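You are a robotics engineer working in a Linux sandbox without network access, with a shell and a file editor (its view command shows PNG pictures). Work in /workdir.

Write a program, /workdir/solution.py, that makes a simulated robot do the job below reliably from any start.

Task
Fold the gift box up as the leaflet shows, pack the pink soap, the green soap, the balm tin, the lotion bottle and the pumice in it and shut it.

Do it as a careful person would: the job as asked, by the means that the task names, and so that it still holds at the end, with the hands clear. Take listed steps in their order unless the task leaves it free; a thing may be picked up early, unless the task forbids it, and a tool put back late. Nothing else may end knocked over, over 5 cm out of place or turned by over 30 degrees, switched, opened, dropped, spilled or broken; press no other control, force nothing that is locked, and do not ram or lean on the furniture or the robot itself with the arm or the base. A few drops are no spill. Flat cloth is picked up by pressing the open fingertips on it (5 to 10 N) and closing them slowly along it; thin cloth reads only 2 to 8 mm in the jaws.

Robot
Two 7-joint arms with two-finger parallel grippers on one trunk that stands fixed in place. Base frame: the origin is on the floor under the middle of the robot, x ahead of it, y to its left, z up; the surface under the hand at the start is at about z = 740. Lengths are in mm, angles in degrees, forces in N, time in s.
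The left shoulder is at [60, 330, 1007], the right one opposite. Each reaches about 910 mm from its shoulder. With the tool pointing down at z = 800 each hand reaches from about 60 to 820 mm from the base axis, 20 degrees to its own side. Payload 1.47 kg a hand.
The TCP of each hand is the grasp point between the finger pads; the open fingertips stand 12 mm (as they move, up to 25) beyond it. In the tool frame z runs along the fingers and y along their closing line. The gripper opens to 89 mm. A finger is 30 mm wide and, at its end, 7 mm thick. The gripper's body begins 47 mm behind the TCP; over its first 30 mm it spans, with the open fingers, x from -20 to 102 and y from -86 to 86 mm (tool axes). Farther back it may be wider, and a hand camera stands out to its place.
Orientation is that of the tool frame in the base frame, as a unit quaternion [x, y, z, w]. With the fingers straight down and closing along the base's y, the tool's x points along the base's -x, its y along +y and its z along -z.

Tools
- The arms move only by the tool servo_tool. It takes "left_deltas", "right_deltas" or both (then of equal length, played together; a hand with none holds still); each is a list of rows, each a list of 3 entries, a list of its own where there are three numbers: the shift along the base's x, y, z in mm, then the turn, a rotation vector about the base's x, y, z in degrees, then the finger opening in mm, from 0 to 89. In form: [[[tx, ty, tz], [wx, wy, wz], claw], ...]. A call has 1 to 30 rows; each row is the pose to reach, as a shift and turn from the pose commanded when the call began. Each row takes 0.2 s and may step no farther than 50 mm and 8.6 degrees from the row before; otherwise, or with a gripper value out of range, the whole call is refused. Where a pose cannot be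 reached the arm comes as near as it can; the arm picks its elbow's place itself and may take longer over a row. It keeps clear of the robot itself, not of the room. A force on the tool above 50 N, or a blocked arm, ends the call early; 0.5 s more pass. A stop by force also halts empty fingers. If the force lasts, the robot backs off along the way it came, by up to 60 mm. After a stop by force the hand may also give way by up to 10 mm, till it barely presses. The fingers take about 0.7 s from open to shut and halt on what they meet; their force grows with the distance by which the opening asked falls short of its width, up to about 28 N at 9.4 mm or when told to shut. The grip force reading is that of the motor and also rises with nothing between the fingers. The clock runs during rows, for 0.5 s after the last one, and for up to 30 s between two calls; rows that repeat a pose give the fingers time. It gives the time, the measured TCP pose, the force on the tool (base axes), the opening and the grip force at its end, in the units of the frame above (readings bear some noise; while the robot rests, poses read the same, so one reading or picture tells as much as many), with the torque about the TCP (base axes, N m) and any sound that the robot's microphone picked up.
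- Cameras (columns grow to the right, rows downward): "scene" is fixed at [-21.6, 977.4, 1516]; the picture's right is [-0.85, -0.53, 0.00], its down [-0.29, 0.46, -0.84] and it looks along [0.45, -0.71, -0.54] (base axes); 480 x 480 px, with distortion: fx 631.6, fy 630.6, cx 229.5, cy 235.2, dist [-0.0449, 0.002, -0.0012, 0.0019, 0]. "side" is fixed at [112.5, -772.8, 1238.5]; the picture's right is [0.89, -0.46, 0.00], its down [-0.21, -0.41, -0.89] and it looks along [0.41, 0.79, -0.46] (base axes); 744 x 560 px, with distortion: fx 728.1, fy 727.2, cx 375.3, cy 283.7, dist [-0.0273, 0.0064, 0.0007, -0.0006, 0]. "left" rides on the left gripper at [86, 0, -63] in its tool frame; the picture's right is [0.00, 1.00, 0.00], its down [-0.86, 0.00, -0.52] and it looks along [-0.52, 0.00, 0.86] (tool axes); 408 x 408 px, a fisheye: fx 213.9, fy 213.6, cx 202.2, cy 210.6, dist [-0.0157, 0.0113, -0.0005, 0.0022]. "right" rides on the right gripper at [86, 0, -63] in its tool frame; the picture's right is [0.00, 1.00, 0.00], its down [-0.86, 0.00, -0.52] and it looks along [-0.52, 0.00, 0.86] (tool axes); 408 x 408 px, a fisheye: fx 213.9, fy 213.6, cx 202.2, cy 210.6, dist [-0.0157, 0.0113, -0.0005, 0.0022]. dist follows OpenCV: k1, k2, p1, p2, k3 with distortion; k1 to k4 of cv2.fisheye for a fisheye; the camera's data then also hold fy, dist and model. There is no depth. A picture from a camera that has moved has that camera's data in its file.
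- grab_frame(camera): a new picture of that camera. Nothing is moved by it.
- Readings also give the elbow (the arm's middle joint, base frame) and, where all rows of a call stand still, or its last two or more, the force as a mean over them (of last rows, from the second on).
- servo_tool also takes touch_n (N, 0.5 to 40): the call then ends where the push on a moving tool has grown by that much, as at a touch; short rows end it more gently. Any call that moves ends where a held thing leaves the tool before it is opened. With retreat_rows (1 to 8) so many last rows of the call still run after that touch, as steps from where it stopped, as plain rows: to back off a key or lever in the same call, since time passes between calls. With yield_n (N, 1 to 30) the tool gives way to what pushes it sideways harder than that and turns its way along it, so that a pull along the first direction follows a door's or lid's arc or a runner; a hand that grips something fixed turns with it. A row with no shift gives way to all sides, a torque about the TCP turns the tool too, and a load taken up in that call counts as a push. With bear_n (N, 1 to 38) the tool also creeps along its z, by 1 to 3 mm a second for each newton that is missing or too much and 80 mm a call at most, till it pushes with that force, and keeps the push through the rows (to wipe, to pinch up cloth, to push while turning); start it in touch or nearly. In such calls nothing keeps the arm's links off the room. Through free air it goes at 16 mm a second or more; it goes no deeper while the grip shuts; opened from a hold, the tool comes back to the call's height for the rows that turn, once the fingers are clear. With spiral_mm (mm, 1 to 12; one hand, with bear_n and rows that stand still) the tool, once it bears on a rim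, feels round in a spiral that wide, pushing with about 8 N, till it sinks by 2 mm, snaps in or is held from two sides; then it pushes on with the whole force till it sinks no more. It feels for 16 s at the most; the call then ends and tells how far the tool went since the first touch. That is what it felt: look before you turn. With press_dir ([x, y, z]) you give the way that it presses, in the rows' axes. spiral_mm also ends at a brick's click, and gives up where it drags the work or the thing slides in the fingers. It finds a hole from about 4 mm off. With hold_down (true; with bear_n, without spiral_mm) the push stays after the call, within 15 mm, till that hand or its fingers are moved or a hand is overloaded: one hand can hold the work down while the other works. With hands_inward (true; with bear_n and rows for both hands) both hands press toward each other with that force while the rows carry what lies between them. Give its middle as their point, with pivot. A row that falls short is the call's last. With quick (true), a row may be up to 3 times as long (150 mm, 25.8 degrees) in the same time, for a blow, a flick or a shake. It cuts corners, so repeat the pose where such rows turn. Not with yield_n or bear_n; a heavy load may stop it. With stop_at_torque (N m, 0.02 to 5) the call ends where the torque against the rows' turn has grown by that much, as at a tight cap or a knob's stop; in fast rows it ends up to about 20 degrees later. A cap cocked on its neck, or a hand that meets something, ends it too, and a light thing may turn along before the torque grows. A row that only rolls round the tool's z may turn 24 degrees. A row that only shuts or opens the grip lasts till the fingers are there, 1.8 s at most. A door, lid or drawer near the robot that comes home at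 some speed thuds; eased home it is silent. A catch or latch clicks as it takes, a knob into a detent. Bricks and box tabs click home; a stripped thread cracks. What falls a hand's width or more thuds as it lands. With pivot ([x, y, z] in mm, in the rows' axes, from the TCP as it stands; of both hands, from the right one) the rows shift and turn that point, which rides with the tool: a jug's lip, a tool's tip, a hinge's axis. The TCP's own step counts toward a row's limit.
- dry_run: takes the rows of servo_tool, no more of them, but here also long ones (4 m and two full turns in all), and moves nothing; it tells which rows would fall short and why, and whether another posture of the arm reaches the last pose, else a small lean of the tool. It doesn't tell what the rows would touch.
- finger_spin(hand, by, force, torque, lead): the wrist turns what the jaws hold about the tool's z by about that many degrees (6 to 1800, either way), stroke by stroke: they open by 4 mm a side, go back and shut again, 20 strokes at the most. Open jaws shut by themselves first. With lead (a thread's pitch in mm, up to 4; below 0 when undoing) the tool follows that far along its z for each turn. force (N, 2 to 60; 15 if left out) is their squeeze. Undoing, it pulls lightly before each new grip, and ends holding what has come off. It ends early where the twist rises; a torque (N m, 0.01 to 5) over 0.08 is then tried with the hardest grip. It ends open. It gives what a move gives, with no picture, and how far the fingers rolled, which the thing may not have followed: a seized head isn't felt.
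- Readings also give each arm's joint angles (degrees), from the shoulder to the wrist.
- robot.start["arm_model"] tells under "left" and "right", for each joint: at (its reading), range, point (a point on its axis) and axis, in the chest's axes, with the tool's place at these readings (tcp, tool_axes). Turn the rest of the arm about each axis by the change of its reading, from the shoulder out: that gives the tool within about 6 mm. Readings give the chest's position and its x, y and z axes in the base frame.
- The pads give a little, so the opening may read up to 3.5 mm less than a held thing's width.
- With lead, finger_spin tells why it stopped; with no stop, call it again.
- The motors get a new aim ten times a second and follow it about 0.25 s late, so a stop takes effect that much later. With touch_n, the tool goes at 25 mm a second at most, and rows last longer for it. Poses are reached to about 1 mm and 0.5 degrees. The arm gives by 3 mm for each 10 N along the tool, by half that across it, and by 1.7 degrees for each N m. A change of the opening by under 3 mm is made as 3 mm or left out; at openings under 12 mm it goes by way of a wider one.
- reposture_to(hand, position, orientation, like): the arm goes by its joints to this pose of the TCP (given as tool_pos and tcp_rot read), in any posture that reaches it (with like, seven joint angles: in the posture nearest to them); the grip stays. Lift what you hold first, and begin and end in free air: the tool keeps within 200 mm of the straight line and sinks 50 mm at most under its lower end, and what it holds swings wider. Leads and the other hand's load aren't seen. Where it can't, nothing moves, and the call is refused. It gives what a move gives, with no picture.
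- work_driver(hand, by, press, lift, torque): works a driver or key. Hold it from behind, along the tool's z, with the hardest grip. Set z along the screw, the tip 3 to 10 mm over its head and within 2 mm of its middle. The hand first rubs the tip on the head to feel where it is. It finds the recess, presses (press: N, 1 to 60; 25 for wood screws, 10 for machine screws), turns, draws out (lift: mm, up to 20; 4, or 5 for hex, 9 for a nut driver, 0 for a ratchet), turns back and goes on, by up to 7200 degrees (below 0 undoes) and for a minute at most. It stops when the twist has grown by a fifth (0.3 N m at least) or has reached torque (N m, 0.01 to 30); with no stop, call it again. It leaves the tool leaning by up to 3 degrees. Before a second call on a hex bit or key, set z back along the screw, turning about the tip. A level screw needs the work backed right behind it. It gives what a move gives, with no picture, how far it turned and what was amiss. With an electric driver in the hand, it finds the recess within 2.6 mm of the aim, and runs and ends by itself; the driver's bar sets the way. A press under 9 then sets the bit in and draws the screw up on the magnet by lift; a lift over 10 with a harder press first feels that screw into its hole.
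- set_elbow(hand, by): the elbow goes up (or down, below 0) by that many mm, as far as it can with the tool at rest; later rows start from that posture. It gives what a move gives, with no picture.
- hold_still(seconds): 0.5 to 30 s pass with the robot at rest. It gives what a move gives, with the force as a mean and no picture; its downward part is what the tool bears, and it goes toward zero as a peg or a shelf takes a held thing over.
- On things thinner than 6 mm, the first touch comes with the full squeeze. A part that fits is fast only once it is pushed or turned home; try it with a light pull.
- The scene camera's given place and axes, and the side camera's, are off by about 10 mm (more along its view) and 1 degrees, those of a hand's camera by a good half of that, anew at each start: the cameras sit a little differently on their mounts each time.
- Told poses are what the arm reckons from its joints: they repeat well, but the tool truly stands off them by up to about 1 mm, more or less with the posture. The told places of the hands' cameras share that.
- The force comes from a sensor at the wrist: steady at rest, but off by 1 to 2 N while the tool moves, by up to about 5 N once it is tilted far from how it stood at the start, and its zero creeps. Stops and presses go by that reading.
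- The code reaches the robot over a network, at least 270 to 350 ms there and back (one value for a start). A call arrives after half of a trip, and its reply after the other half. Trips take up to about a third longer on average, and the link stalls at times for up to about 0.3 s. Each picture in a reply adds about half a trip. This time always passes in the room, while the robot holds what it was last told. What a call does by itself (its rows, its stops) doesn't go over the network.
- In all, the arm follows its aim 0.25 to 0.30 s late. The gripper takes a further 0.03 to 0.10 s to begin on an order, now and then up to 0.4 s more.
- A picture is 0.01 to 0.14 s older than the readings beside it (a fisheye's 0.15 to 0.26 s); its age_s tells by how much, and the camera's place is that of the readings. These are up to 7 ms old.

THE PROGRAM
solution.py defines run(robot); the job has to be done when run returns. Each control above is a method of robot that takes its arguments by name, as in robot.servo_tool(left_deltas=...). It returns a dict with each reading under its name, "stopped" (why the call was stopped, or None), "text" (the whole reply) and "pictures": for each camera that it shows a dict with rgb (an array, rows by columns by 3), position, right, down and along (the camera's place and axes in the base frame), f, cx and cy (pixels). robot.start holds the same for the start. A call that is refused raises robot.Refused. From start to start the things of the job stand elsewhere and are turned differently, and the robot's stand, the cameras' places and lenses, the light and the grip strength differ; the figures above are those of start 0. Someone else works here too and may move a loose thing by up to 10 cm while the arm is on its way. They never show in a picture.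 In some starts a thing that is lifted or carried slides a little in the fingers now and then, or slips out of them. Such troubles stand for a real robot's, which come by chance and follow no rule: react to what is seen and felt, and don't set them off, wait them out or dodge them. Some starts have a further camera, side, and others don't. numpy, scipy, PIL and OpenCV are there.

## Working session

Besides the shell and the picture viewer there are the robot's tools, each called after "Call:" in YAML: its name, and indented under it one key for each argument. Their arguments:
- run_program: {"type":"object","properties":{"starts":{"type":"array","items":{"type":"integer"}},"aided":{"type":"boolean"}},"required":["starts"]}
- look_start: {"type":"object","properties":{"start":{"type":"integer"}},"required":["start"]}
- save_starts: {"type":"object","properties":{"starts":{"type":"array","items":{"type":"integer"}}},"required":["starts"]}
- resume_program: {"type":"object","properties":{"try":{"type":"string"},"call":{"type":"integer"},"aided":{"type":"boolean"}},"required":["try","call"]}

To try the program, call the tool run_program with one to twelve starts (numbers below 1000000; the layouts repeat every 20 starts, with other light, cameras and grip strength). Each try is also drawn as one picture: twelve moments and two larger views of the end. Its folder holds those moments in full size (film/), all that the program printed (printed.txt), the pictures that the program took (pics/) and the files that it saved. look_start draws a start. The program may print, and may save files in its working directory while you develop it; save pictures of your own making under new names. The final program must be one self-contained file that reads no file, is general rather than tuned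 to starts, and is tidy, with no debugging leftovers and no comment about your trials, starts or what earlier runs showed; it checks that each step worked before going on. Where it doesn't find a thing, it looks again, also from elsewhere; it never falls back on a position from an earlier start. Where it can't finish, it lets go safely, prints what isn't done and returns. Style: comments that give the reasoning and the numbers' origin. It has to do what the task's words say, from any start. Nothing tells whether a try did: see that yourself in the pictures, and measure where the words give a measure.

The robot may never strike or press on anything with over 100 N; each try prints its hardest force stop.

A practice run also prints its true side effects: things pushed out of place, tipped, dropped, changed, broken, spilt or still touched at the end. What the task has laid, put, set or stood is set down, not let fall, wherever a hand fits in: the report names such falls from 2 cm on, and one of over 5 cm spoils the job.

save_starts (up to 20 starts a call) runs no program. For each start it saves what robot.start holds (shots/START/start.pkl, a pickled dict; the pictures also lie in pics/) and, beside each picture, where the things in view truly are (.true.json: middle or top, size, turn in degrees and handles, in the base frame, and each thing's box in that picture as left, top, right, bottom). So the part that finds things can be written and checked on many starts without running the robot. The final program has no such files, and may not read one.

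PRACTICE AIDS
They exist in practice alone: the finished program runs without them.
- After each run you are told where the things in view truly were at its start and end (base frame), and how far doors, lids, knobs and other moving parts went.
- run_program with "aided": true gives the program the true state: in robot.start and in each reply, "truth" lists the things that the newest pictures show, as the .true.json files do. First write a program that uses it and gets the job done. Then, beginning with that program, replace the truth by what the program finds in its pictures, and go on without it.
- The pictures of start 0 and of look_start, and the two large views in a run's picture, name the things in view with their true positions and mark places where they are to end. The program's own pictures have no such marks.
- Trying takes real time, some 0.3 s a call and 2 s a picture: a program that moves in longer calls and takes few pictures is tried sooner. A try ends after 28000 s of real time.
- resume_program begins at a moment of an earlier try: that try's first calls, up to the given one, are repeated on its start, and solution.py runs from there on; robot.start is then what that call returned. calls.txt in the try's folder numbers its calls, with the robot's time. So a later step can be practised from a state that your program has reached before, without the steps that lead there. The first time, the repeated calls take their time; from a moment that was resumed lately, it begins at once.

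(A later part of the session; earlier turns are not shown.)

View /workdir/m.png

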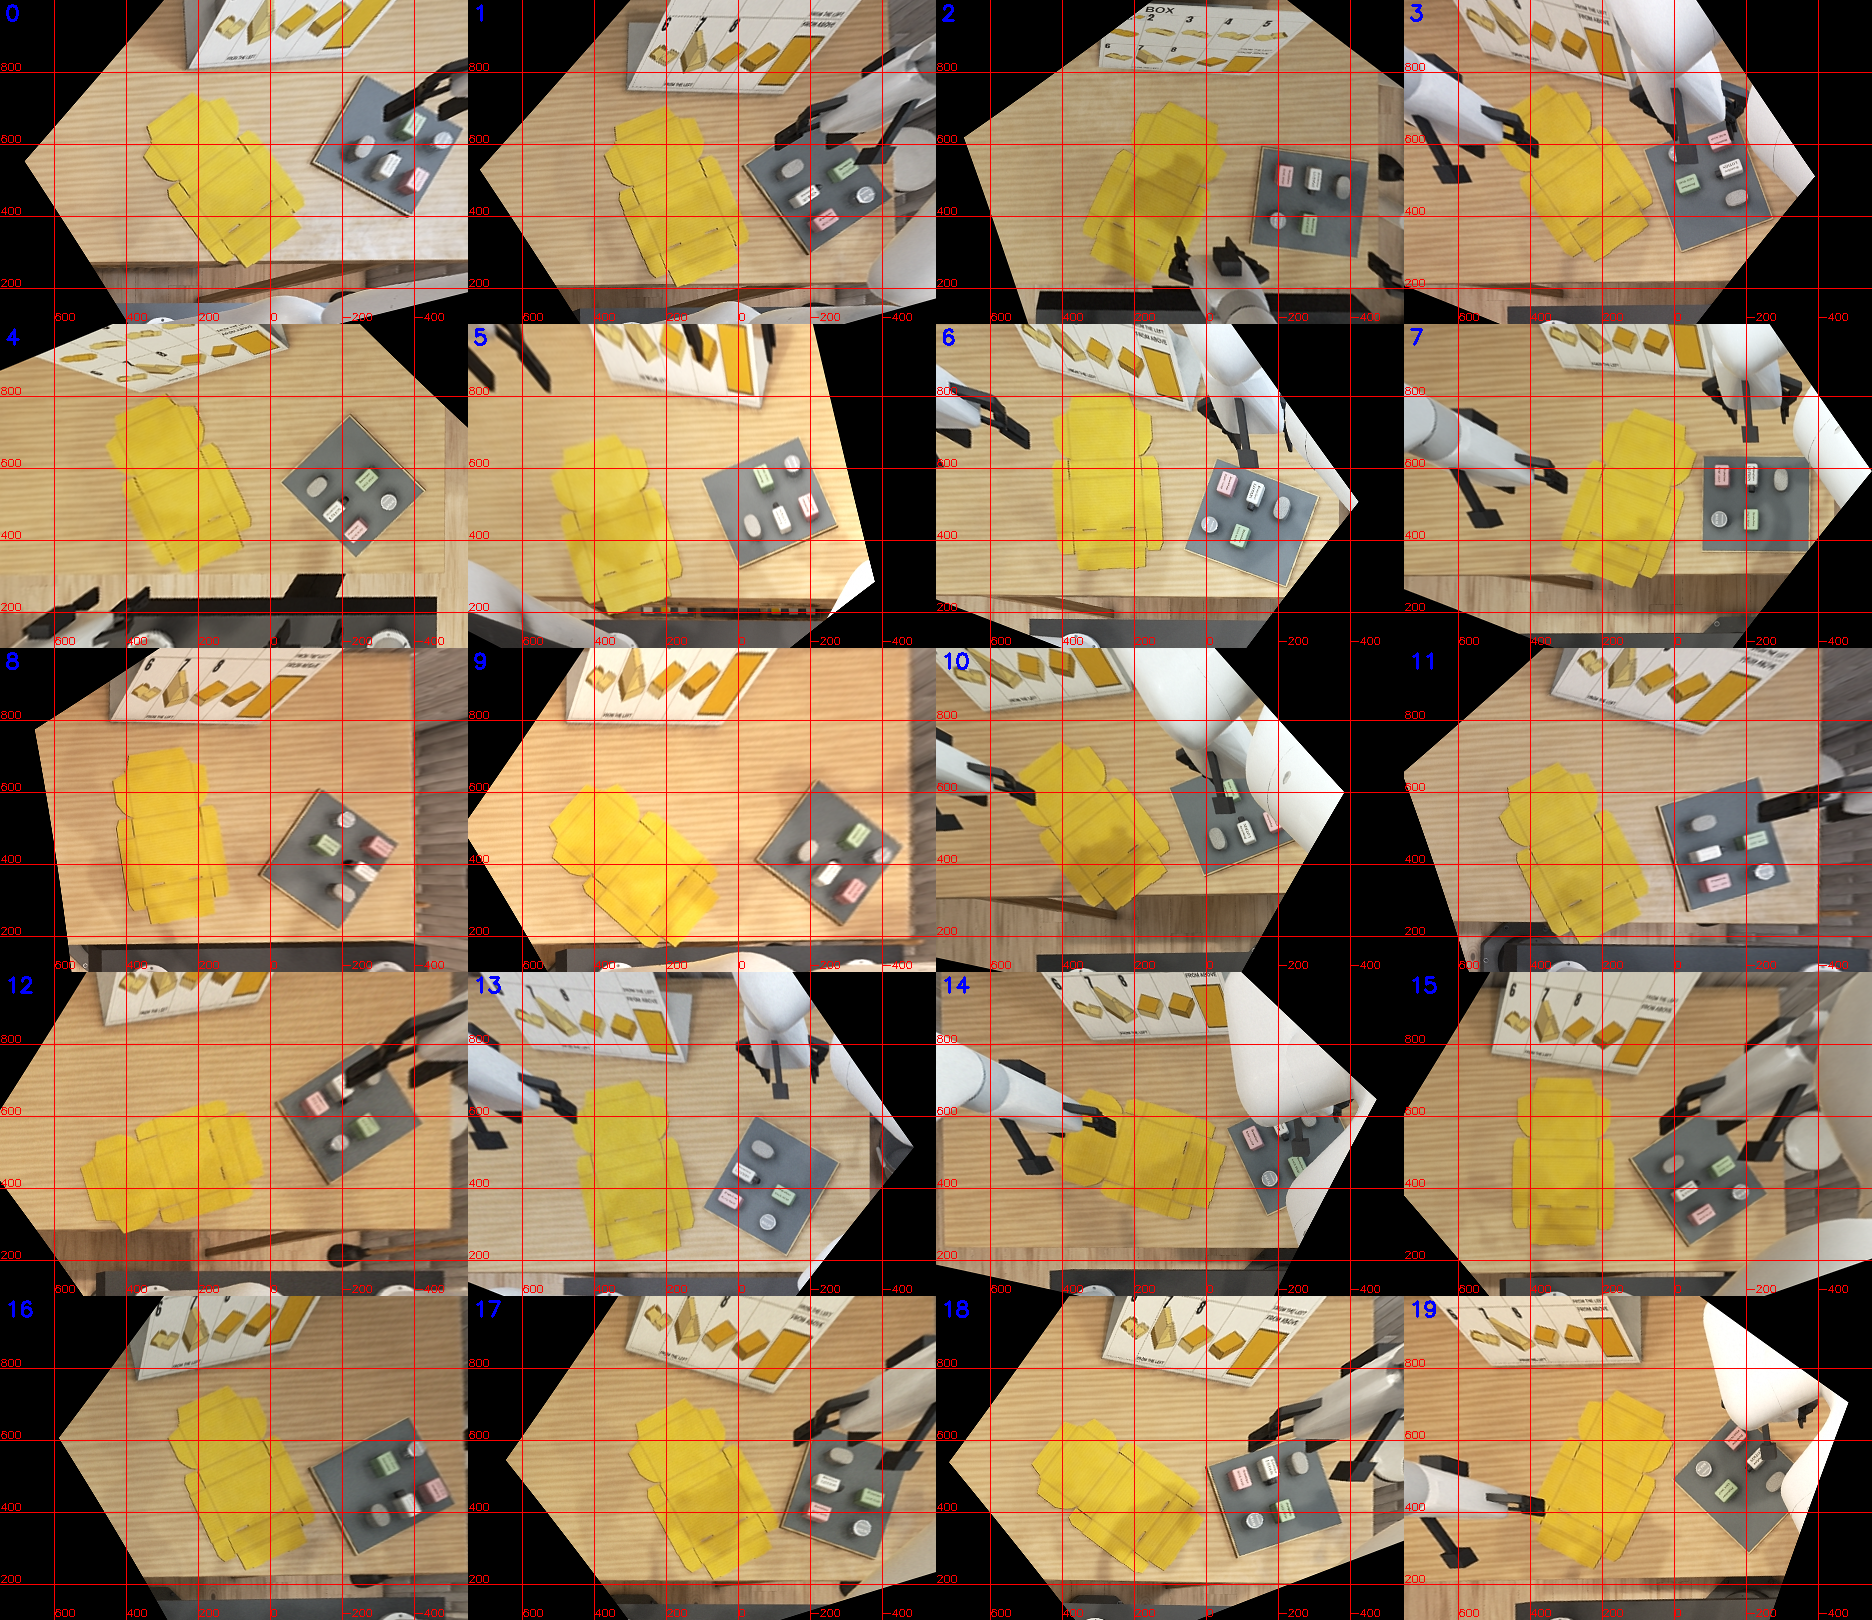

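```bash
cd /workdir; ls; ls dev runs | head -100; cat dev/base1.py
```

```text
__pycache__
dev
m.png
m2.png
m_left.png
m_scene.png
m_side.png
pics
runs
shots
solution.py
start0
t_sum.py
dev:
arm.py
base0.py
base1.py
cam.py
clear.py
e1.py
e2.py
e3.py
e4.py
e5.py
mk.sh
mont.py
prim.py
t.py

runs:
002_start0
003_start0
004_start0
005_start0
006_start0
007_start0
008_start0
009_start0
010_start0
011_start0
012_start0
013_start0
014_start0
015_start0
016_start0
017_start0
018_start0
019_start0
020_start0
021_start0
022_start0
023_start0
024_start0
025_start0
026_start0
027_start0
028_start0
import numpy as np, math, json
from scipy.spatial.transform import Rotation as Rot
np.set_printoptions(precision=1,suppress=True,linewidth=200)
def rot(v): return Rot.from_rotvec(np.asarray(v,float),degrees=True).as_matrix()
def rvec(R): return Rot.from_matrix(R).as_rotvec(degrees=True)
def U(a): return np.array([math.cos(math.radians(a)),math.sin(math.radians(a)),0.])
Z=np.array([0,0,1.])
FLIP=np.diag([1.,-1.,-1.])
def ori(az,lean=0,toward=0):
    """camera side at azimuth az; the body leans by lean toward azimuth toward"""
    return rot(np.cross(Z,U(toward))*lean)@rot(Z*az)@FLIP
def split(R):
    b=-R[:,2]; ax=np.cross(Z,b); n=np.linalg.norm(ax)
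    w=ax/n*math.degrees(math.atan2(n,b[2])) if n>1e-9 else np.zeros(3)
    x=(rot(-w)@R)[:,0]
    return math.degrees(math.atan2(x[1],x[0])),w
def wrap(a): return (a+180)%360-180
SH={'left':np.array([60,330.]),'right':np.array([60,-330.])}
def tipz(w): return float(np.interp(w,[0,30,45,60,75,89],[23.6,24.3,23.8,22.4,19.3,14.4]))
MODEL0={'arm_model': {'left': {'at': [28.51, -0.99, 3.94, 112.65, 0.12, 68.37, -147.53], 'range': [[-175.0, 175.0], [-116.0, 118.0], [-175.0, 175.0], [-3.0, 181.0], [-175.0, 175.0], [-95.0, 178.0], [-175.0, 175.0]], 'point': [[60.0, 330.0, 0.0], [60.0, 330.0, 0.0], [55.6, 332.4, 293.0], [99.9, 304.2, 293.9], [392.6, 118.1, 239.4], [392.6, 118.1, 239.4], [456.7, 77.4, 142.4]], 'axis': [[0.0, 0.0, -1.0], [0.4774, 0.8787, 0.0], [0.0151, -0.0082, -0.9999], [0.5366, 0.8438, 0.0012], [-0.7845, 0.4983, 0.3692], [0.5359, 0.8443, -0.0008], [0.0009, 0.0003, 1.0]], 'slides': [False, False, False, False, False, False, False], 'tcp': [456.6, 77.3, -7.4], 'tool_axes': [[-1.0, -0.0011, 0.0009], [-0.0011, 1.0, -0.0003], [-0.0009, -0.0003, -1.0]]}, 'right': {'at': [-64.98, -39.73, 48.31, 125.2, 28.64, 84.58, 152.77], 'range': [[-175.0, 175.0], [-116.0, 118.0], [-175.0, 175.0], [-3.0, 181.0], [-175.0, 175.0], [-95.0, 178.0], [-175.0, 175.0]], 'point': [[60.0, -330.0, 0.0], [60.0, -330.0, 0.0], [-19.2, -160.3, 225.3], [27.7, -168.0, 247.7], [353.7, -293.6, 282.5], [353.7, -293.6, 282.5], [421.2, -328.3, 185.4]], 'axis': [[0.0, 0.0, 1.0], [0.9061, 0.423, 0.0], [-0.2704, 0.5792, 0.7691], [0.3598, 0.8017, -0.4773], [0.8856, -0.4545, -0.0958], [0.4565, 0.8897, -0.0002], [-0.0014, 0.0005, -1.0]], 'slides': [False, False, False, False, False, False, False], 'tcp': [421.0, -328.2, 35.6], 'tool_axes': [[-1.0, -0.0011, 0.0014], [-0.0011, 1.0, 0.0005], [-0.0014, 0.0005, -1.0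]]}}, 'chest position': [-0.0, 0.2, 1006.9], 'chest axes': [[1.0, -0.0004, 0.0], [0.0004, 1.0, 0.0], [0.0, 0.0, 1.0]]}
class Rig:
    def __init__(s,robot):
        s.r=robot; s.last=robot.start; s.cmd={}; s.claw={}; s.T={}; s.n=0
        for h in('left','right'):
            s.sync(h); s.claw[h]=min(89,max(0,robot.start[h+'_width']))
            if s.claw[h]<2: s.claw[h]=0
        s.note(robot.start); s.arm={h:Arm(robot.start if 'arm_model' in robot.start else MODEL0,h) for h in SH}; pass
    def note(s,r):
        for t in r.get('truth') or []: s.T[t['name'].replace('gift box ','')]=t
    def sync(s,h): s.cmd[h]=s.pose(h)
    def pose(s,h):
        return np.array(s.last[h+'_tool_pos'],float),Rot.from_quat(s.last[h+'_tcp_rot']).as_matrix()
    def F(s,h): return np.array(s.last[h+'_contact_force'])
    def dense(s,h,way,step,ang):
        out=[]; p0,R0=s.cmd[h]; c0=s.claw[h]
        for p,R,c in way:
            p=p0 if p is None else np.asarray(p,float); R=R0 if R is None else R; c=c0 if c is None else c
            a0,w0=split(R0); a1,w1=split(R); da=wrap(a1-a0)
            if abs(da)>40:
                arm=lambda q: math.degrees(math.atan2(q[1]-SH[h][1],q[0]-SH[h][0]))
                j=s.last[h+'_joint angles'][6]*(1 if h=='left' else -1) if not out else wrap(a0-arm(p0))
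                j1=j+da-(arm(p)-arm(p0))
                if abs(j1)>180: da-=360*np.sign(j1)
            n=max(1,math.ceil(np.linalg.norm(p-p0)/step),math.ceil((math.hypot(da,np.linalg.norm(w1-w0)*1.1))/ang))
            for i in range(1,n+1):
                f=i/n; out.append((p0+(p-p0)*f,rot(w0+(w1-w0)*f)@ori(a0+da*f),c))
            p0,R0,c0=p,R,c
        return out
    def play(s,ways,step=40,ang=8,**kw):
        if len(ways)==1 and step>=10:
            for h,w in ways.items():
                gp=path_gap(s,h,w)
                if gp.min()<25: print('   gap',h,gp.round(0))
                if gp.min()<0: raise Exception('collision')
        D={h:s.dense(h,w,step,ang) for h,w in ways.items()}
        n=max(len(d) for d in D.values())
        for d in D.values(): d+= [d[-1]]*(n-len(d))
        i=0
        while i<n:
            m=min(30,n-i)
            for h,d in D.items():
                for k in range(m):
                    if np.linalg.norm(rvec(d[i+k][1]@s.cmd[h][1].T))>160: m=k; break
            a={h+'_deltas':[[(p-s.cmd[h][0]).tolist(),rvec(R@s.cmd[h][1].T).tolist(),float(c)] for p,R,c in d[i:i+m]] for h,d in D.items()}
            s.last=s.r.servo_tool(**a,**kw); s.note(s.last); i+=m; s.n+=1
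            if s.extra(): print('   ~',s.n,s.extra())
            bad=bool(s.last['stopped']) or 'out of reach' in s.last['text']
            for h,d in D.items():
                s.cmd[h]=d[i-1][:2]; s.claw[h]=d[i-1][2]
                if bad or 'bear_n' in kw: s.sync(h)
            if bad:
                if 'touch_n' not in kw or not s.last['stopped']: print('!!',s.last['stopped'],s.extra())
                break
        return s.last
    def posture(s,h,p,R):
        sg=1 if h=='left' else -1; w=p-R[:,2]*240
        a=math.degrees(math.atan2(w[1]-SH[h][1],w[0]-SH[h][0]))
        return s.arm[h].ik(p,R,[-sg*a,20,0,90,0,70,sg*wrap(split(R)[0]-a)])
    def fly(s,h,p,R):
        p=np.asarray(p,float); q,e=s.posture(h,p,R)
        if e>1: print('!! ik',h,p,q,e)
        s.last=s.r.reposture_to(hand=h,position=p.tolist(),orientation=Rot.from_matrix(R).as_quat().tolist(),like=q.tolist()); s.n+=1
        s.sync(h); s.note(s.last)
    def extra(s):
        return [l for l in s.last['text'].split('\n') if not l.startswith(('left_','right_','chest','time','stopped','stops so')) and 'joints allow' not in l]
    def go(s,h,p=None,R=None,claw=None,**kw): return s.play({h:[(p,R,claw)]},**kw)
    def by(s,h,d,**kw): return s.go(h,s.cmd[h][0]+d,**kw)
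    def say(s,tag,h):
        L=s.last; p,R=s.pose(h)
        print(f"[{s.n}]",tag,h,'t',L['time'],'p',p,'err',p-s.cmd[h][0],'F',L[h+'_contact_force'],'w',L[h+'_width'],L[h+'_gripper_force'],(L['stopped'] or '')[:40])
    def look(s,c):
        r=s.r.grab_frame(camera=c); s.note(r); s.n+=1; return r['pictures'][c]
    def box(s):
        t=s.T['gift box']; return np.array([t['centre'][0],t['centre'][1],740.]),t['yaw']
    def angles(s,tag=''):
        print('   ',tag,{k:t['now'] for k,t in s.T.items() if 'now' in t and abs(t['now'])>0.5},s.T['gift box']['centre'],s.T['gift box']['yaw'],s.T['gift box']['tilt'])
```

```bash
cd /workdir; cat dev/arm.py dev/clear.py
```

```text
class Arm:
    def __init__(s,start,h):
        m=start['arm_model'][h]; s.h=h
        c=np.array(start['chest position'],float); A=np.array(start['chest axes'],float)
        s.at=np.array(m['at']); s.lim=np.array(m['range'])
        s.pt=c+np.array(m['point'])@A; s.ax=np.array(m['axis'])@A; s.ax/=np.linalg.norm(s.ax,axis=1)[:,None]
        s.tcp=c+np.array(m['tcp'])@A; s.R=Rot.from_matrix((np.array(m['tool_axes'])@A).T).as_matrix()
    def fk(s,q):
        Rs=Rot.from_rotvec(s.ax*(np.asarray(q)-s.at)[:,None],degrees=True).as_matrix()
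        R=np.eye(3); t=np.zeros(3); P=np.zeros((7,3)); A=np.zeros((7,3))
        for i in range(7):
            P[i]=R@s.pt[i]+t; A[i]=R@s.ax[i]
            R=R@Rs[i]; t=P[i]-R@s.pt[i]
        return R@s.tcp+t,R@s.R,P,A
    def ik(s,p,R,q0,n=80):
        q=np.array(q0,float)
        for i in range(n):
            p1,R1,P,A=s.fk(q)
            e=np.r_[p-p1,np.radians(rvec(R@R1.T))*200]
            if np.linalg.norm(e)<0.3: break
            J=np.r_[np.cross(A,p1-P).T,A.T*200]
            dq=np.degrees(J.T@np.linalg.solve(J@J.T+100*np.eye(6),e))
            q=np.clip(q+dq*min(1,15/np.abs(dq).max()),s.lim[:,0]+3,s.lim[:,1]-3)
        return q,np.linalg.norm(e)
def spheres(arm,q,w=0):
    p,R,P,A=arm.fk(q); S=[]
    for s in(-1,1):
        S+=[(0,s*(w/2+3),12,16),(0,s*(w/2+5),-15,17),(0,s*(32+w*0.38),-45,20),(0,s*32,-72,30),(0,s*26,-110,36),(0,s*15,-145,42)]
    S+=[(0,0,-180,42),(0,0,-215,42),(-45,0,-115,28),(94,0,-77,27),(60,0,-100,10)]
    S=np.array(S,float); out=[np.c_[p+S[:,:3]@R.T,S[:,3]]]
    neck=p-R[:,2]*215
    out.append([[*(P[5]+k*A[5]),52] for k in(-45,0,45)]+[[*((P[5]+neck)/2),45]])
    out.append([[*(P[4]+(P[3]-P[4])*f),58] for f in(.2,.4,.6,.8,1)])
    return np.vstack(out)
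def gap(a,b):
    d=np.linalg.norm(a[:,None,:3]-b[None,:,:3],axis=2)-a[:,None,3]-b[None,:,3]
    return d.min()
def path_gap(g,h,way):
    o='left' if h=='right' else 'right'
    other=spheres(g.arm[o],g.last[o+'_joint angles'],g.claw[o]); q=g.last[h+'_joint angles']; out=[]
    for p,R,c in g.dense(h,way,30,8):
        q,e=g.arm[h].ik(p,R,q); out.append(gap(spheres(g.arm[h],q,c),other))
    return np.array(out)
```

```bash
cd /workdir; cat dev/prim.py; cat dev/e5.py; cat dev/mk.sh; cat dev/cam.py; cat dev/mont.py
```

```text
TABLE=740.
def sind(a): return math.sin(math.radians(a))
def cosd(a): return math.cos(math.radians(a))
class Box:
    def __init__(s,c,yaw): s.c=np.array([c[0],c[1],TABLE]); s.yaw=yaw; s.X=U(yaw); s.Y=U(yaw+90)
    def at(s,x,y,z=0): return s.c+x*s.X+y*s.Y+z*Z
    def dir(s,a): return U(s.yaw+a)
    def local(s,p): d=np.asarray(p)-s.c; return np.array([d@s.X,d@s.Y,d[2]])
    def ori(s,az,lean=0,toward=0): return ori(s.yaw+az,lean,s.yaw+toward)
def truebox(g):
    t=g.T['gift box']; yaw=t['yaw']
    a=[math.degrees(math.atan2(v['axis'][1],v['axis'][0])) for k,v in g.T.items() if k=='front wall']
    return Box(t['centre'],yaw)
TIP=23.6
def tcp(tip,R,w=0): return np.asarray(tip)-R[:,2]*tipz(w)
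def tip(g,h):
    p,R=g.pose(h); return p+R[:,2]*tipz(g.claw[h])
SIDE={'left':-1,'right':1}
def travel(g,h,t,R,w=0,z=130):
    """up, over and down to the fingertip place t"""
    p0,R0=g.cmd[h]; p=tcp(t,R,w); zs=TABLE+z+TIP
    g.play({h:[(np.r_[p0[:2],max(p0[2],zs)],R0,None),(np.r_[p[:2],max(p[2],zs)],R,w),(p,R,w)]})
def slide(g,b,goal,h='left',at=(0,50)):
    d=wrap(goal.yaw-b.yaw); az=-d/2
    R=ori(az)
    travel(g,h,b.at(*at,12),R,80)
    g.by(h,-Z*16,touch_n=3,step=3); g.say('touch',h)
    g.by(h,-Z*3); g.say('press',h)
    p=g.cmd[h][0]; q=goal.at(*at); q[2]=p[2]
    g.go(h,q,ori(az+d),step=15,ang=4); g.say('slid',h)
    g.by(h,Z*40); g.angles()
def hold(g,h,b,x,y,az,lean,toward,force=28,z=130):
    R=b.ori(az,lean,toward)
    travel(g,h,b.at(x,y,16),R,0,z)
    g.by(h,-Z*20,touch_n=3,step=3); p0=g.pose(h)[0]; g.angles('touched')
    g.play({h:[(None,None,None)]*8},bear_n=force,hold_down=True,press_dir=[0,0,-1],yield_n=1); g.say(f'hold {g.pose(h)[0]-p0}',h); g.angles()
def release(g,h,up=100):
    g.sync(h); g.by(h,Z*up)
def press_to(g,h,target,n,tries=2,tol=0.7):
    """go on along n until the measured fingertip is at target"""
    for i in range(tries):
        e=(target-tip(g,h))@n
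        if abs(e)<tol: break
        g.by(h,n*e,step=4)
def raise_edge(g,h,b,hinge,out,L,push,to=42,az=None,half=15.):
    n=b.dir(out); R=b.ori(out if az is None else az); H=b.at(*hinge)
    P=lambda r,z:tcp(H+n*(r+half)+Z*z,R)
    def log(tag): g.say(f'{tag} r {(tip(g,h)-H)@n-half:.1f} z {tip(g,h)[2]-TABLE:.1f} Fn {(g.F(h)-F0)@n:.1f}',h)
    travel(g,h,H+n*(L+half+7)+Z*9,R); F0=g.F(h)
    r=g.by(h,-Z*13,touch_n=2.5,step=2.5); z0=tip(g,h)[2]-TABLE
    log('table')
    g.play({h:[(P(L+6,z0-0.6),R,0),(P(L-6,z0-0.6),R,0)]},step=2.5); log('edge')
    p=g.cmd[h][0]
    way=[(p,R,0)]*3+[(p+n*L*(cosd(t)-1)+Z*L*sind(t),R,0) for t in np.arange(2,to+1,2)]
    g.play({h:way},bear_n=push,press_dir=(-n).tolist()); log('arc'); g.angles()
    return P
def wait(g,s):
    g.last=g.r.hold_still(seconds=s); g.note(g.last); g.n+=1
def arc(P,r,a,b,w=0):
    return [(P(r*cosd(t)+1.3*sind(t),1.3+r*sind(t)-1.3*cosd(t)),None,w) for t in np.linspace(a,b,int(abs(b-a)/9)+2)]
def overfold(g,h,b,hinge,out,L,final,hold_s=(),az=None,first=True):
    n=b.dir(out); R=b.ori(out if az is None else az); H=b.at(*hinge)
    P=lambda r,z:tcp(H+n*(r+15)+Z*z,R); r=0.72*L
    way=[(P(L+6,L*0.8),R,0),(P(L+6,6),R,0),(P(L*0.85,7),R,0),(P(L*0.68,L*0.35),R,0)] if first else []
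    g.play({h:way+arc(P,r,55 if first else 45,final)},step=10); g.say('over',h); g.angles()
    for s in hold_s: wait(g,s)
    g.play({h:arc(P,r,final,40)}); g.angles('let go')
def fold_ear(g,h,b,sx,sy,final):
    H=b.at(sx*96.5,-69.6 if sy<0 else 72,14); R=b.ori(0 if sx>0 else 180)
    def P(a,gap=0):
        d=-sx*sind(a)*b.X+sy*cosd(a)*b.Y; n=sx*cosd(a)*b.X+sy*sind(a)*b.Y
        return H+d*34+n*(15+gap)
    travel(g,h,P(0,30),R,z=75)
    g.play({h:[(tcp(P(a),R),R,0) for a in np.linspace(0,final,14)]},step=10); g.say('ear',h); g.angles()
    g.play({h:[(tcp(P(a),R),R,0) for a in np.linspace(final,50,8)]}); g.angles('let go')
def fold_flap(g,h,b,hinge,out,L,final,dwell=0,push=12,half=15.,az=None,part=None,lean=0,toward=0,rr=0.72,back=True,slow=(3,8,13,18,24,32,45),near=False):
    n=b.dir(out); tg=np.cross(Z,n); R=b.ori(out if az is None else az,lean,toward); H=b.at(*hinge)
    P=lambda r,z:tcp(H+n*(r+half)+Z*z,R)
    def log(tag):
        t=tip(g,h); F=g.F(h)-F0
        print(f'  [{g.n}] {tag:6s} r {(t-H)@n-half:5.1f} z {t[2]-TABLE:5.2f} Fn {F@n:5.1f} Fz {F[2]:5.1f} Ft {F@tg:5.1f} ang',[g.T.get(q,{}).get('now') for q in part.split(',')],g.T['gift box']['centre'],g.last['time'])
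    if near: g.go(h,P(L+7,9),R)
    else: travel(g,h,H+n*(L+half+7)+Z*9,R)
    F0=g.F(h)
    g.by(h,-Z*13,touch_n=2.5,step=2.5); z0=tip(g,h)[2]-TABLE; log('table')
    for attempt in range(4):
        g.play({h:[(P(L+6,z0-0.4),R,0),(P(L-4,z0-0.4),R,0)]},step=2.5); log('edge')
        for i in range(4):
            F=g.F(h)-F0; miss=push-(F@n-0.5*max(0,F[2]))
            if miss<2: break
            g.by(h,-n*min(4,miss/2),step=2); log('more')
        p=g.cmd[h][0].copy(); t0=0; ok=True
        for t1 in slow:
            g.play({h:[(p+n*L*(cosd(t)-1)+Z*L*sind(t),R,0) for t in np.linspace(t0,t1,4)[1:]]}); log(f'up {t1}')
            F=g.F(h)-F0; t0=t1
            if F@n<0.25*push: ok=False; break
            p+=-n*np.clip((push-F@n)/2.5,-1.5,2)+tg*np.clip(F@tg/5,-1,1)
        if ok: break
        if attempt==1: raise Exception('no lift')
        g.go(h,P(L+6,tip(g,h)[2]-TABLE),R)
    r=rr*L
    g.play({h:[(P(1.3,r),R,0)]+arc(P,r,90,final)},step=7); log('over')
    if dwell: wait(g,dwell)
    if back: g.play({h:arc(P,r,final,45)}); log('let go'); g.angles()
    return P
def state(g,b,h,tag,parts):
    F=g.F(h); print(f'  [{g.n}] {tag} tip',b.local(tip(g,h)),'F',np.array([F@b.X,F@b.Y,F[2]]),'w',g.last[h+'_width'],' '.join(f"{k}={g.T[k]['now']}" for k in parts if k in g.T),g.T['gift box']['centre'],[l for l in g.last['text'].split('\n') if 'sound' in l or 'click' in l])
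FRONT=['front wall','wall top','inner wall','left side','right side','left front ear','right front ear']
def run(robot):
    g=Rig(robot); h='right'; g.look('right'); b=truebox(g); R=b.ori(-90)
    def still(h,n,**kw): g.play({h:[(None,None,None)]*n},**kw); state(g,b,h,str(kw)[:30],FRONT)
    X=25
    def go(L,step=5):
        g.play({h:[(tcp(b.at(X,Y,z),R),R,0) for Y,z in L]},step=step); state(g,b,h,L[-1],FRONT)
    go([(-91,59),(-75,64),(-55,71),(-36,62),(-22,55)])
    go([(-25,37),(-30,29)],3); go([(-37,23),(-44,18),(-50,15)],3); go([(-54,11),(-58,9)],2)
    still(h,8,bear_n=10,press_dir=(-b.Y).tolist())
    still(h,12,bear_n=20,press_dir=[0,0,-1],hold_down=True)
    g.sync('left'); RL=b.ori(90,35,180); R0=g.cmd['left'][1]
    g.play({'left':[(tcp(b.at(0,48,75),R0),R0,0),(tcp(b.at(-85,40,85),RL),RL,0),(tcp(b.at(-85,-70,85),RL),RL,0),(tcp(b.at(-78,-70,64),RL),RL,0)]},step=25); state(g,b,'left','above',FRONT)
    g.by('left',-Z*12,touch_n=3,step=3); state(g,b,'left','touch',FRONT)
    for f in (12,20,30):
        still('left',8,bear_n=f,press_dir=[0,0,-1]); print(g.extra()); state(g,b,h,'worker',FRONT)
    g.look('side'); g.look('scene'); g.look('right')
    release(g,'left',30); state(g,b,h,'presser off',FRONT)
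    g.sync(h); g.by(h,Z*4); g.by(h,b.Y*25+Z*10); state(g,b,h,'off',FRONT)
    g.look('right')
#!/bin/bash
cd /workdir/dev; cat base1.py arm.py clear.py prim.py $1 > ../solution.py; python3 -m py_compile ../solution.py
import numpy as np, cv2, json, pickle
from PIL import Image
def project(c, P):
    P=np.asarray(P,float); sh=P.shape[:-1]; P=P.reshape(-1,3)-np.asarray(c['position'])
    x=P@np.asarray(c['right']); y=P@np.asarray(c['down']); z=P@np.asarray(c['along'])
    d=c.get('dist',[0]*5)
    if c.get('model')=='fisheye':
        r=np.hypot(x,y)+1e-12; t=np.arctan2(r,z); t2=t*t
        td=t*(1+t2*(d[0]+t2*(d[1]+t2*(d[2]+t2*d[3]))))
        u=x/r*td; v=y/r*td
    else:
        a=x/z;b=y/z;r2=a*a+b*b;k=1+r2*(d[0]+r2*(d[1]+r2*d[4]))
        u=a*k+2*d[2]*a*b+d[3]*(r2+2*a*a); v=b*k+d[2]*(r2+2*b*b)+2*d[3]*a*b
    return np.stack([c['f']*u+c['cx'],c.get('fy',c['f'])*v+c['cy']],-1).reshape(sh+(2,))
def rays(c,uv):
    uv=np.asarray(uv,float).reshape(-1,2)
    u=(uv[:,0]-c['cx'])/c['f']; v=(uv[:,1]-c['cy'])/c.get('fy',c['f']); d=c['dist']
    if c['model']=='fisheye':
        td=np.hypot(u,v)+1e-12; t=td.copy()
        for _ in range(20):
            t2=t*t; t=td/(1+t2*(d[0]+t2*(d[1]+t2*(d[2]+t2*d[3]))))
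        L=np.stack([u/td*np.sin(t),v/td*np.sin(t),np.cos(t)],1)
    else:
        q=cv2.undistortPoints(np.stack([u,v],1)[:,None],np.eye(3),np.array(d,float))[:,0]
        L=np.c_[q,np.ones(len(q))]; L/=np.linalg.norm(L,axis=1)[:,None]
    return L@np.array([c['right'],c['down'],c['along']])
def onplane(c,uv,z):
    r=rays(c,uv); p=np.asarray(c['position']); return p+r*((z-p[2])/r[:,2])[:,None]
def load(png):
    c=json.load(open(png[:-4]+'.json')); c['rgb']=np.array(Image.open(png).convert('RGB')); return c
def warp(c,origin,ex,ey,w,h,s):
    u,v=np.meshgrid(np.arange(w),np.arange(h))
    P=np.asarray(origin)+u[...,None]/s*np.asarray(ex)+v[...,None]/s*np.asarray(ey)
    q=project(c,P).astype(np.float32)
    return cv2.remap(c['rgb'],q[...,0],q[...,1],cv2.INTER_CUBIC)
import sys,glob
from PIL import Image
fs=sys.argv[2:]; ims=[Image.open(f).convert('RGB') for f in fs]
H=560; ims=[i.resize((int(i.width*H/i.height),H),Image.LANCZOS) for i in ims]
rows=[[]]; 
for i in ims:
    if sum(j.width for j in rows[-1])+i.width>1900: rows.append([])
    rows[-1].append(i)
W=max(sum(j.width for j in r) for r in rows); o=Image.new('RGB',(W,H*len(rows)))
for y,r in enumerate(rows):
    x=0
    for j in r: o.paste(j,(x,y*H)); x+=j.width
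o.save(sys.argv[1])
```

```bash
cd /workdir; ls runs/028_start0 runs/028_start0/pics; tail -30 runs/028_start0/printed.txt; tail -20 runs/028_start0/calls.txt; ls start0/pics; python3 dev/mont.py m.png $(ls runs/028_start0/pics/*.png | tail -4)
```

```text
runs/028_start0:
calls.txt
film
film.png
pics
printed.txt
solution.py

runs/028_start0/pics:
130_right.json
130_right.png
144_side.json
144_side.png
145_scene.json
145_scene.png
146_right.json
146_right.png
150_right.json
150_right.png
  [2] (-22, 55) tip [ 24.4 -21.5  58.6] F [ 0.6 -3.2  6. ] w 0.0 front wall=92.8 wall top=14.7 inner wall=71.2 left side=77.6 right side=77.9 left front ear=95.3 right front ear=102.1 [441.0, 159.0, 741.0] []
  [3] (-30, 29) tip [ 24.5 -20.7  53.6] F [ 5.  -3.1 34.3] w 0.0 front wall=92.7 wall top=17.4 inner wall=75.7 left side=77.6 right side=79.8 left front ear=107.4 right front ear=103.0 [441.0, 159.0, 741.0] []
  [4] (-50, 15) tip [ 26.  -44.2  18.1] F [0.6 6.1 1.4] w 0.0 front wall=90.5 wall top=36.0 inner wall=128.2 left side=77.6 right side=89.0 left front ear=89.8 right front ear=89.9 [440.0, 159.0, 741.0] []
  [5] (-58, 9) tip [ 25.9 -48.2  16.3] F [0.8 9.2 5.4] w 0.0 front wall=90.7 wall top=44.0 inner wall=126.8 left side=77.6 right side=89.3 left front ear=89.9 right front ear=90.0 [440.0, 159.0, 741.0] []
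  [6] {'bear_n': 10, 'press_dir': [- tip [ 25.7 -51.9  14.7] F [0.6 8.6 4. ] w 0.0 front wall=90.7 wall top=53.7 inner wall=123.4 left side=77.6 right side=89.5 left front ear=90.0 right front ear=90.0 [439.0, 159.0, 741.0] []
  [7] {'bear_n': 20, 'press_dir': [0 tip [ 25.7 -52.6   3.1] F [ 4.   1.4 18.7] w 0.0 front wall=90.6 wall top=56.5 inner wall=121.7 left side=77.6 right side=89.5 left front ear=90.0 right front ear=90.0 [439.0, 159.0, 741.0] []
   ~ 8 ["left hand out of reach, approached as far as the arm can: row 15 (row 15: the arm would meet the robot's body; short by 14.0 mm and 0.0 degrees)"]
!! None ["left hand out of reach, approached as far as the arm can: row 15 (row 15: the arm would meet the robot's body; short by 14.0 mm and 0.0 degrees)"]
  [8] above tip [-90.9 -64.1  69.3] F [-0.6 -1.1  0. ] w 0.0 front wall=90.6 wall top=56.7 inner wall=121.4 left side=89.3 right side=89.5 left front ear=90.0 right front ear=90.0 [439.0, 159.0, 741.0] []
  [9] touch tip [-91.7 -64.1  56.6] F [-1.7 -1.   0.5] w 0.0 front wall=90.6 wall top=56.8 inner wall=121.3 left side=89.3 right side=89.5 left front ear=90.0 right front ear=90.0 [439.0, 159.0, 741.0] []
  [10] {'bear_n': 12, 'press_dir': [0 tip [-92.2 -63.9  55.2] F [-6.9 -3.9 11.2] w 0.0 front wall=90.5 wall top=58.9 inner wall=119.3 left side=89.3 right side=89.5 left front ear=90.0 right front ear=90.0 [439.0, 159.0, 741.0] []
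[]
  [10] worker tip [ 25.6 -52.5   3.1] F [ 4.   1.4 18.9] w 0.0 front wall=90.5 wall top=58.9 inner wall=119.3 left side=89.3 right side=89.5 left front ear=90.0 right front ear=90.0 [439.0, 159.0, 741.0] []
  [11] {'bear_n': 20, 'press_dir': [0 tip [-92.2 -63.1  54.1] F [-9.7 -4.1 19. ] w 0.0 front wall=90.5 wall top=68.6 inner wall=110.1 left side=89.1 right side=89.4 left front ear=90.1 right front ear=90.1 [439.0, 159.0, 741.0] []
[]
  [11] worker tip [ 25.6 -52.3   3. ] F [ 3.4  0.8 20.2] w 0.0 front wall=90.5 wall top=68.6 inner wall=110.1 left side=89.1 right side=89.4 left front ear=90.1 right front ear=90.1 [439.0, 159.0, 741.0] []
   ~ 12 ['heard: click, click']
  [12] {'bear_n': 30, 'press_dir': [0 tip [-92.2 -62.3  52.6] F [-12.6  -7.1  29.7] w 0.0 front wall=90.6 wall top=79.9 inner wall=100.0 left side=88.8 right side=88.8 left front ear=90.1 right front ear=90.1 [439.0, 159.0, 741.0] ['heard: click, click']
['heard: click, click']
  [12] worker tip [ 25.8 -52.2   2.8] F [ 3.5  1.5 19.6] w 0.0 front wall=90.6 wall top=79.9 inner wall=100.0 left side=88.8 right side=88.8 left front ear=90.1 right front ear=90.1 [439.0, 159.0, 741.0] ['heard: click, click']
  [16] presser off tip [ 25.9 -52.2   2.8] F [ 3.7  1.1 19.7] w 0.0 front wall=89.5 wall top=79.4 inner wall=99.6 left side=88.8 right side=88.8 left front ear=89.6 right front ear=89.6 [440.0, 159.0, 741.0] []
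  [18] off tip [ 25.4 -34.3   3.4] F [ 1.3  0.1 -0.3] w 0.0 front wall=89.5 wall top=79.4 inner wall=99.6 left side=88.8 right side=88.8 left front ear=89.6 right front ear=89.6 [441.0, 160.0, 741.0] []
95 254.7 s servo_tool
96 255.0 s grab_frame
97 261.2 s servo_tool
98 264.2 s servo_tool
99 267.0 s servo_tool
100 269.1 s servo_tool
101 271.5 s servo_tool
102 274.8 s servo_tool
103 278.6 s servo_tool
104 281.1 s servo_tool
105 283.5 s servo_tool
106 285.9 s servo_tool
107 288.4 s servo_tool
108 288.7 s grab_frame
109 289.1 s grab_frame
110 289.6 s grab_frame
111 290.8 s servo_tool
112 291.8 s servo_tool
113 292.8 s servo_tool
114 293.1 s grab_frame
000_left.json
000_left.png
000_right.json
000_right.png
000_scene.json
000_scene.png
000_side.json
000_side.png
```

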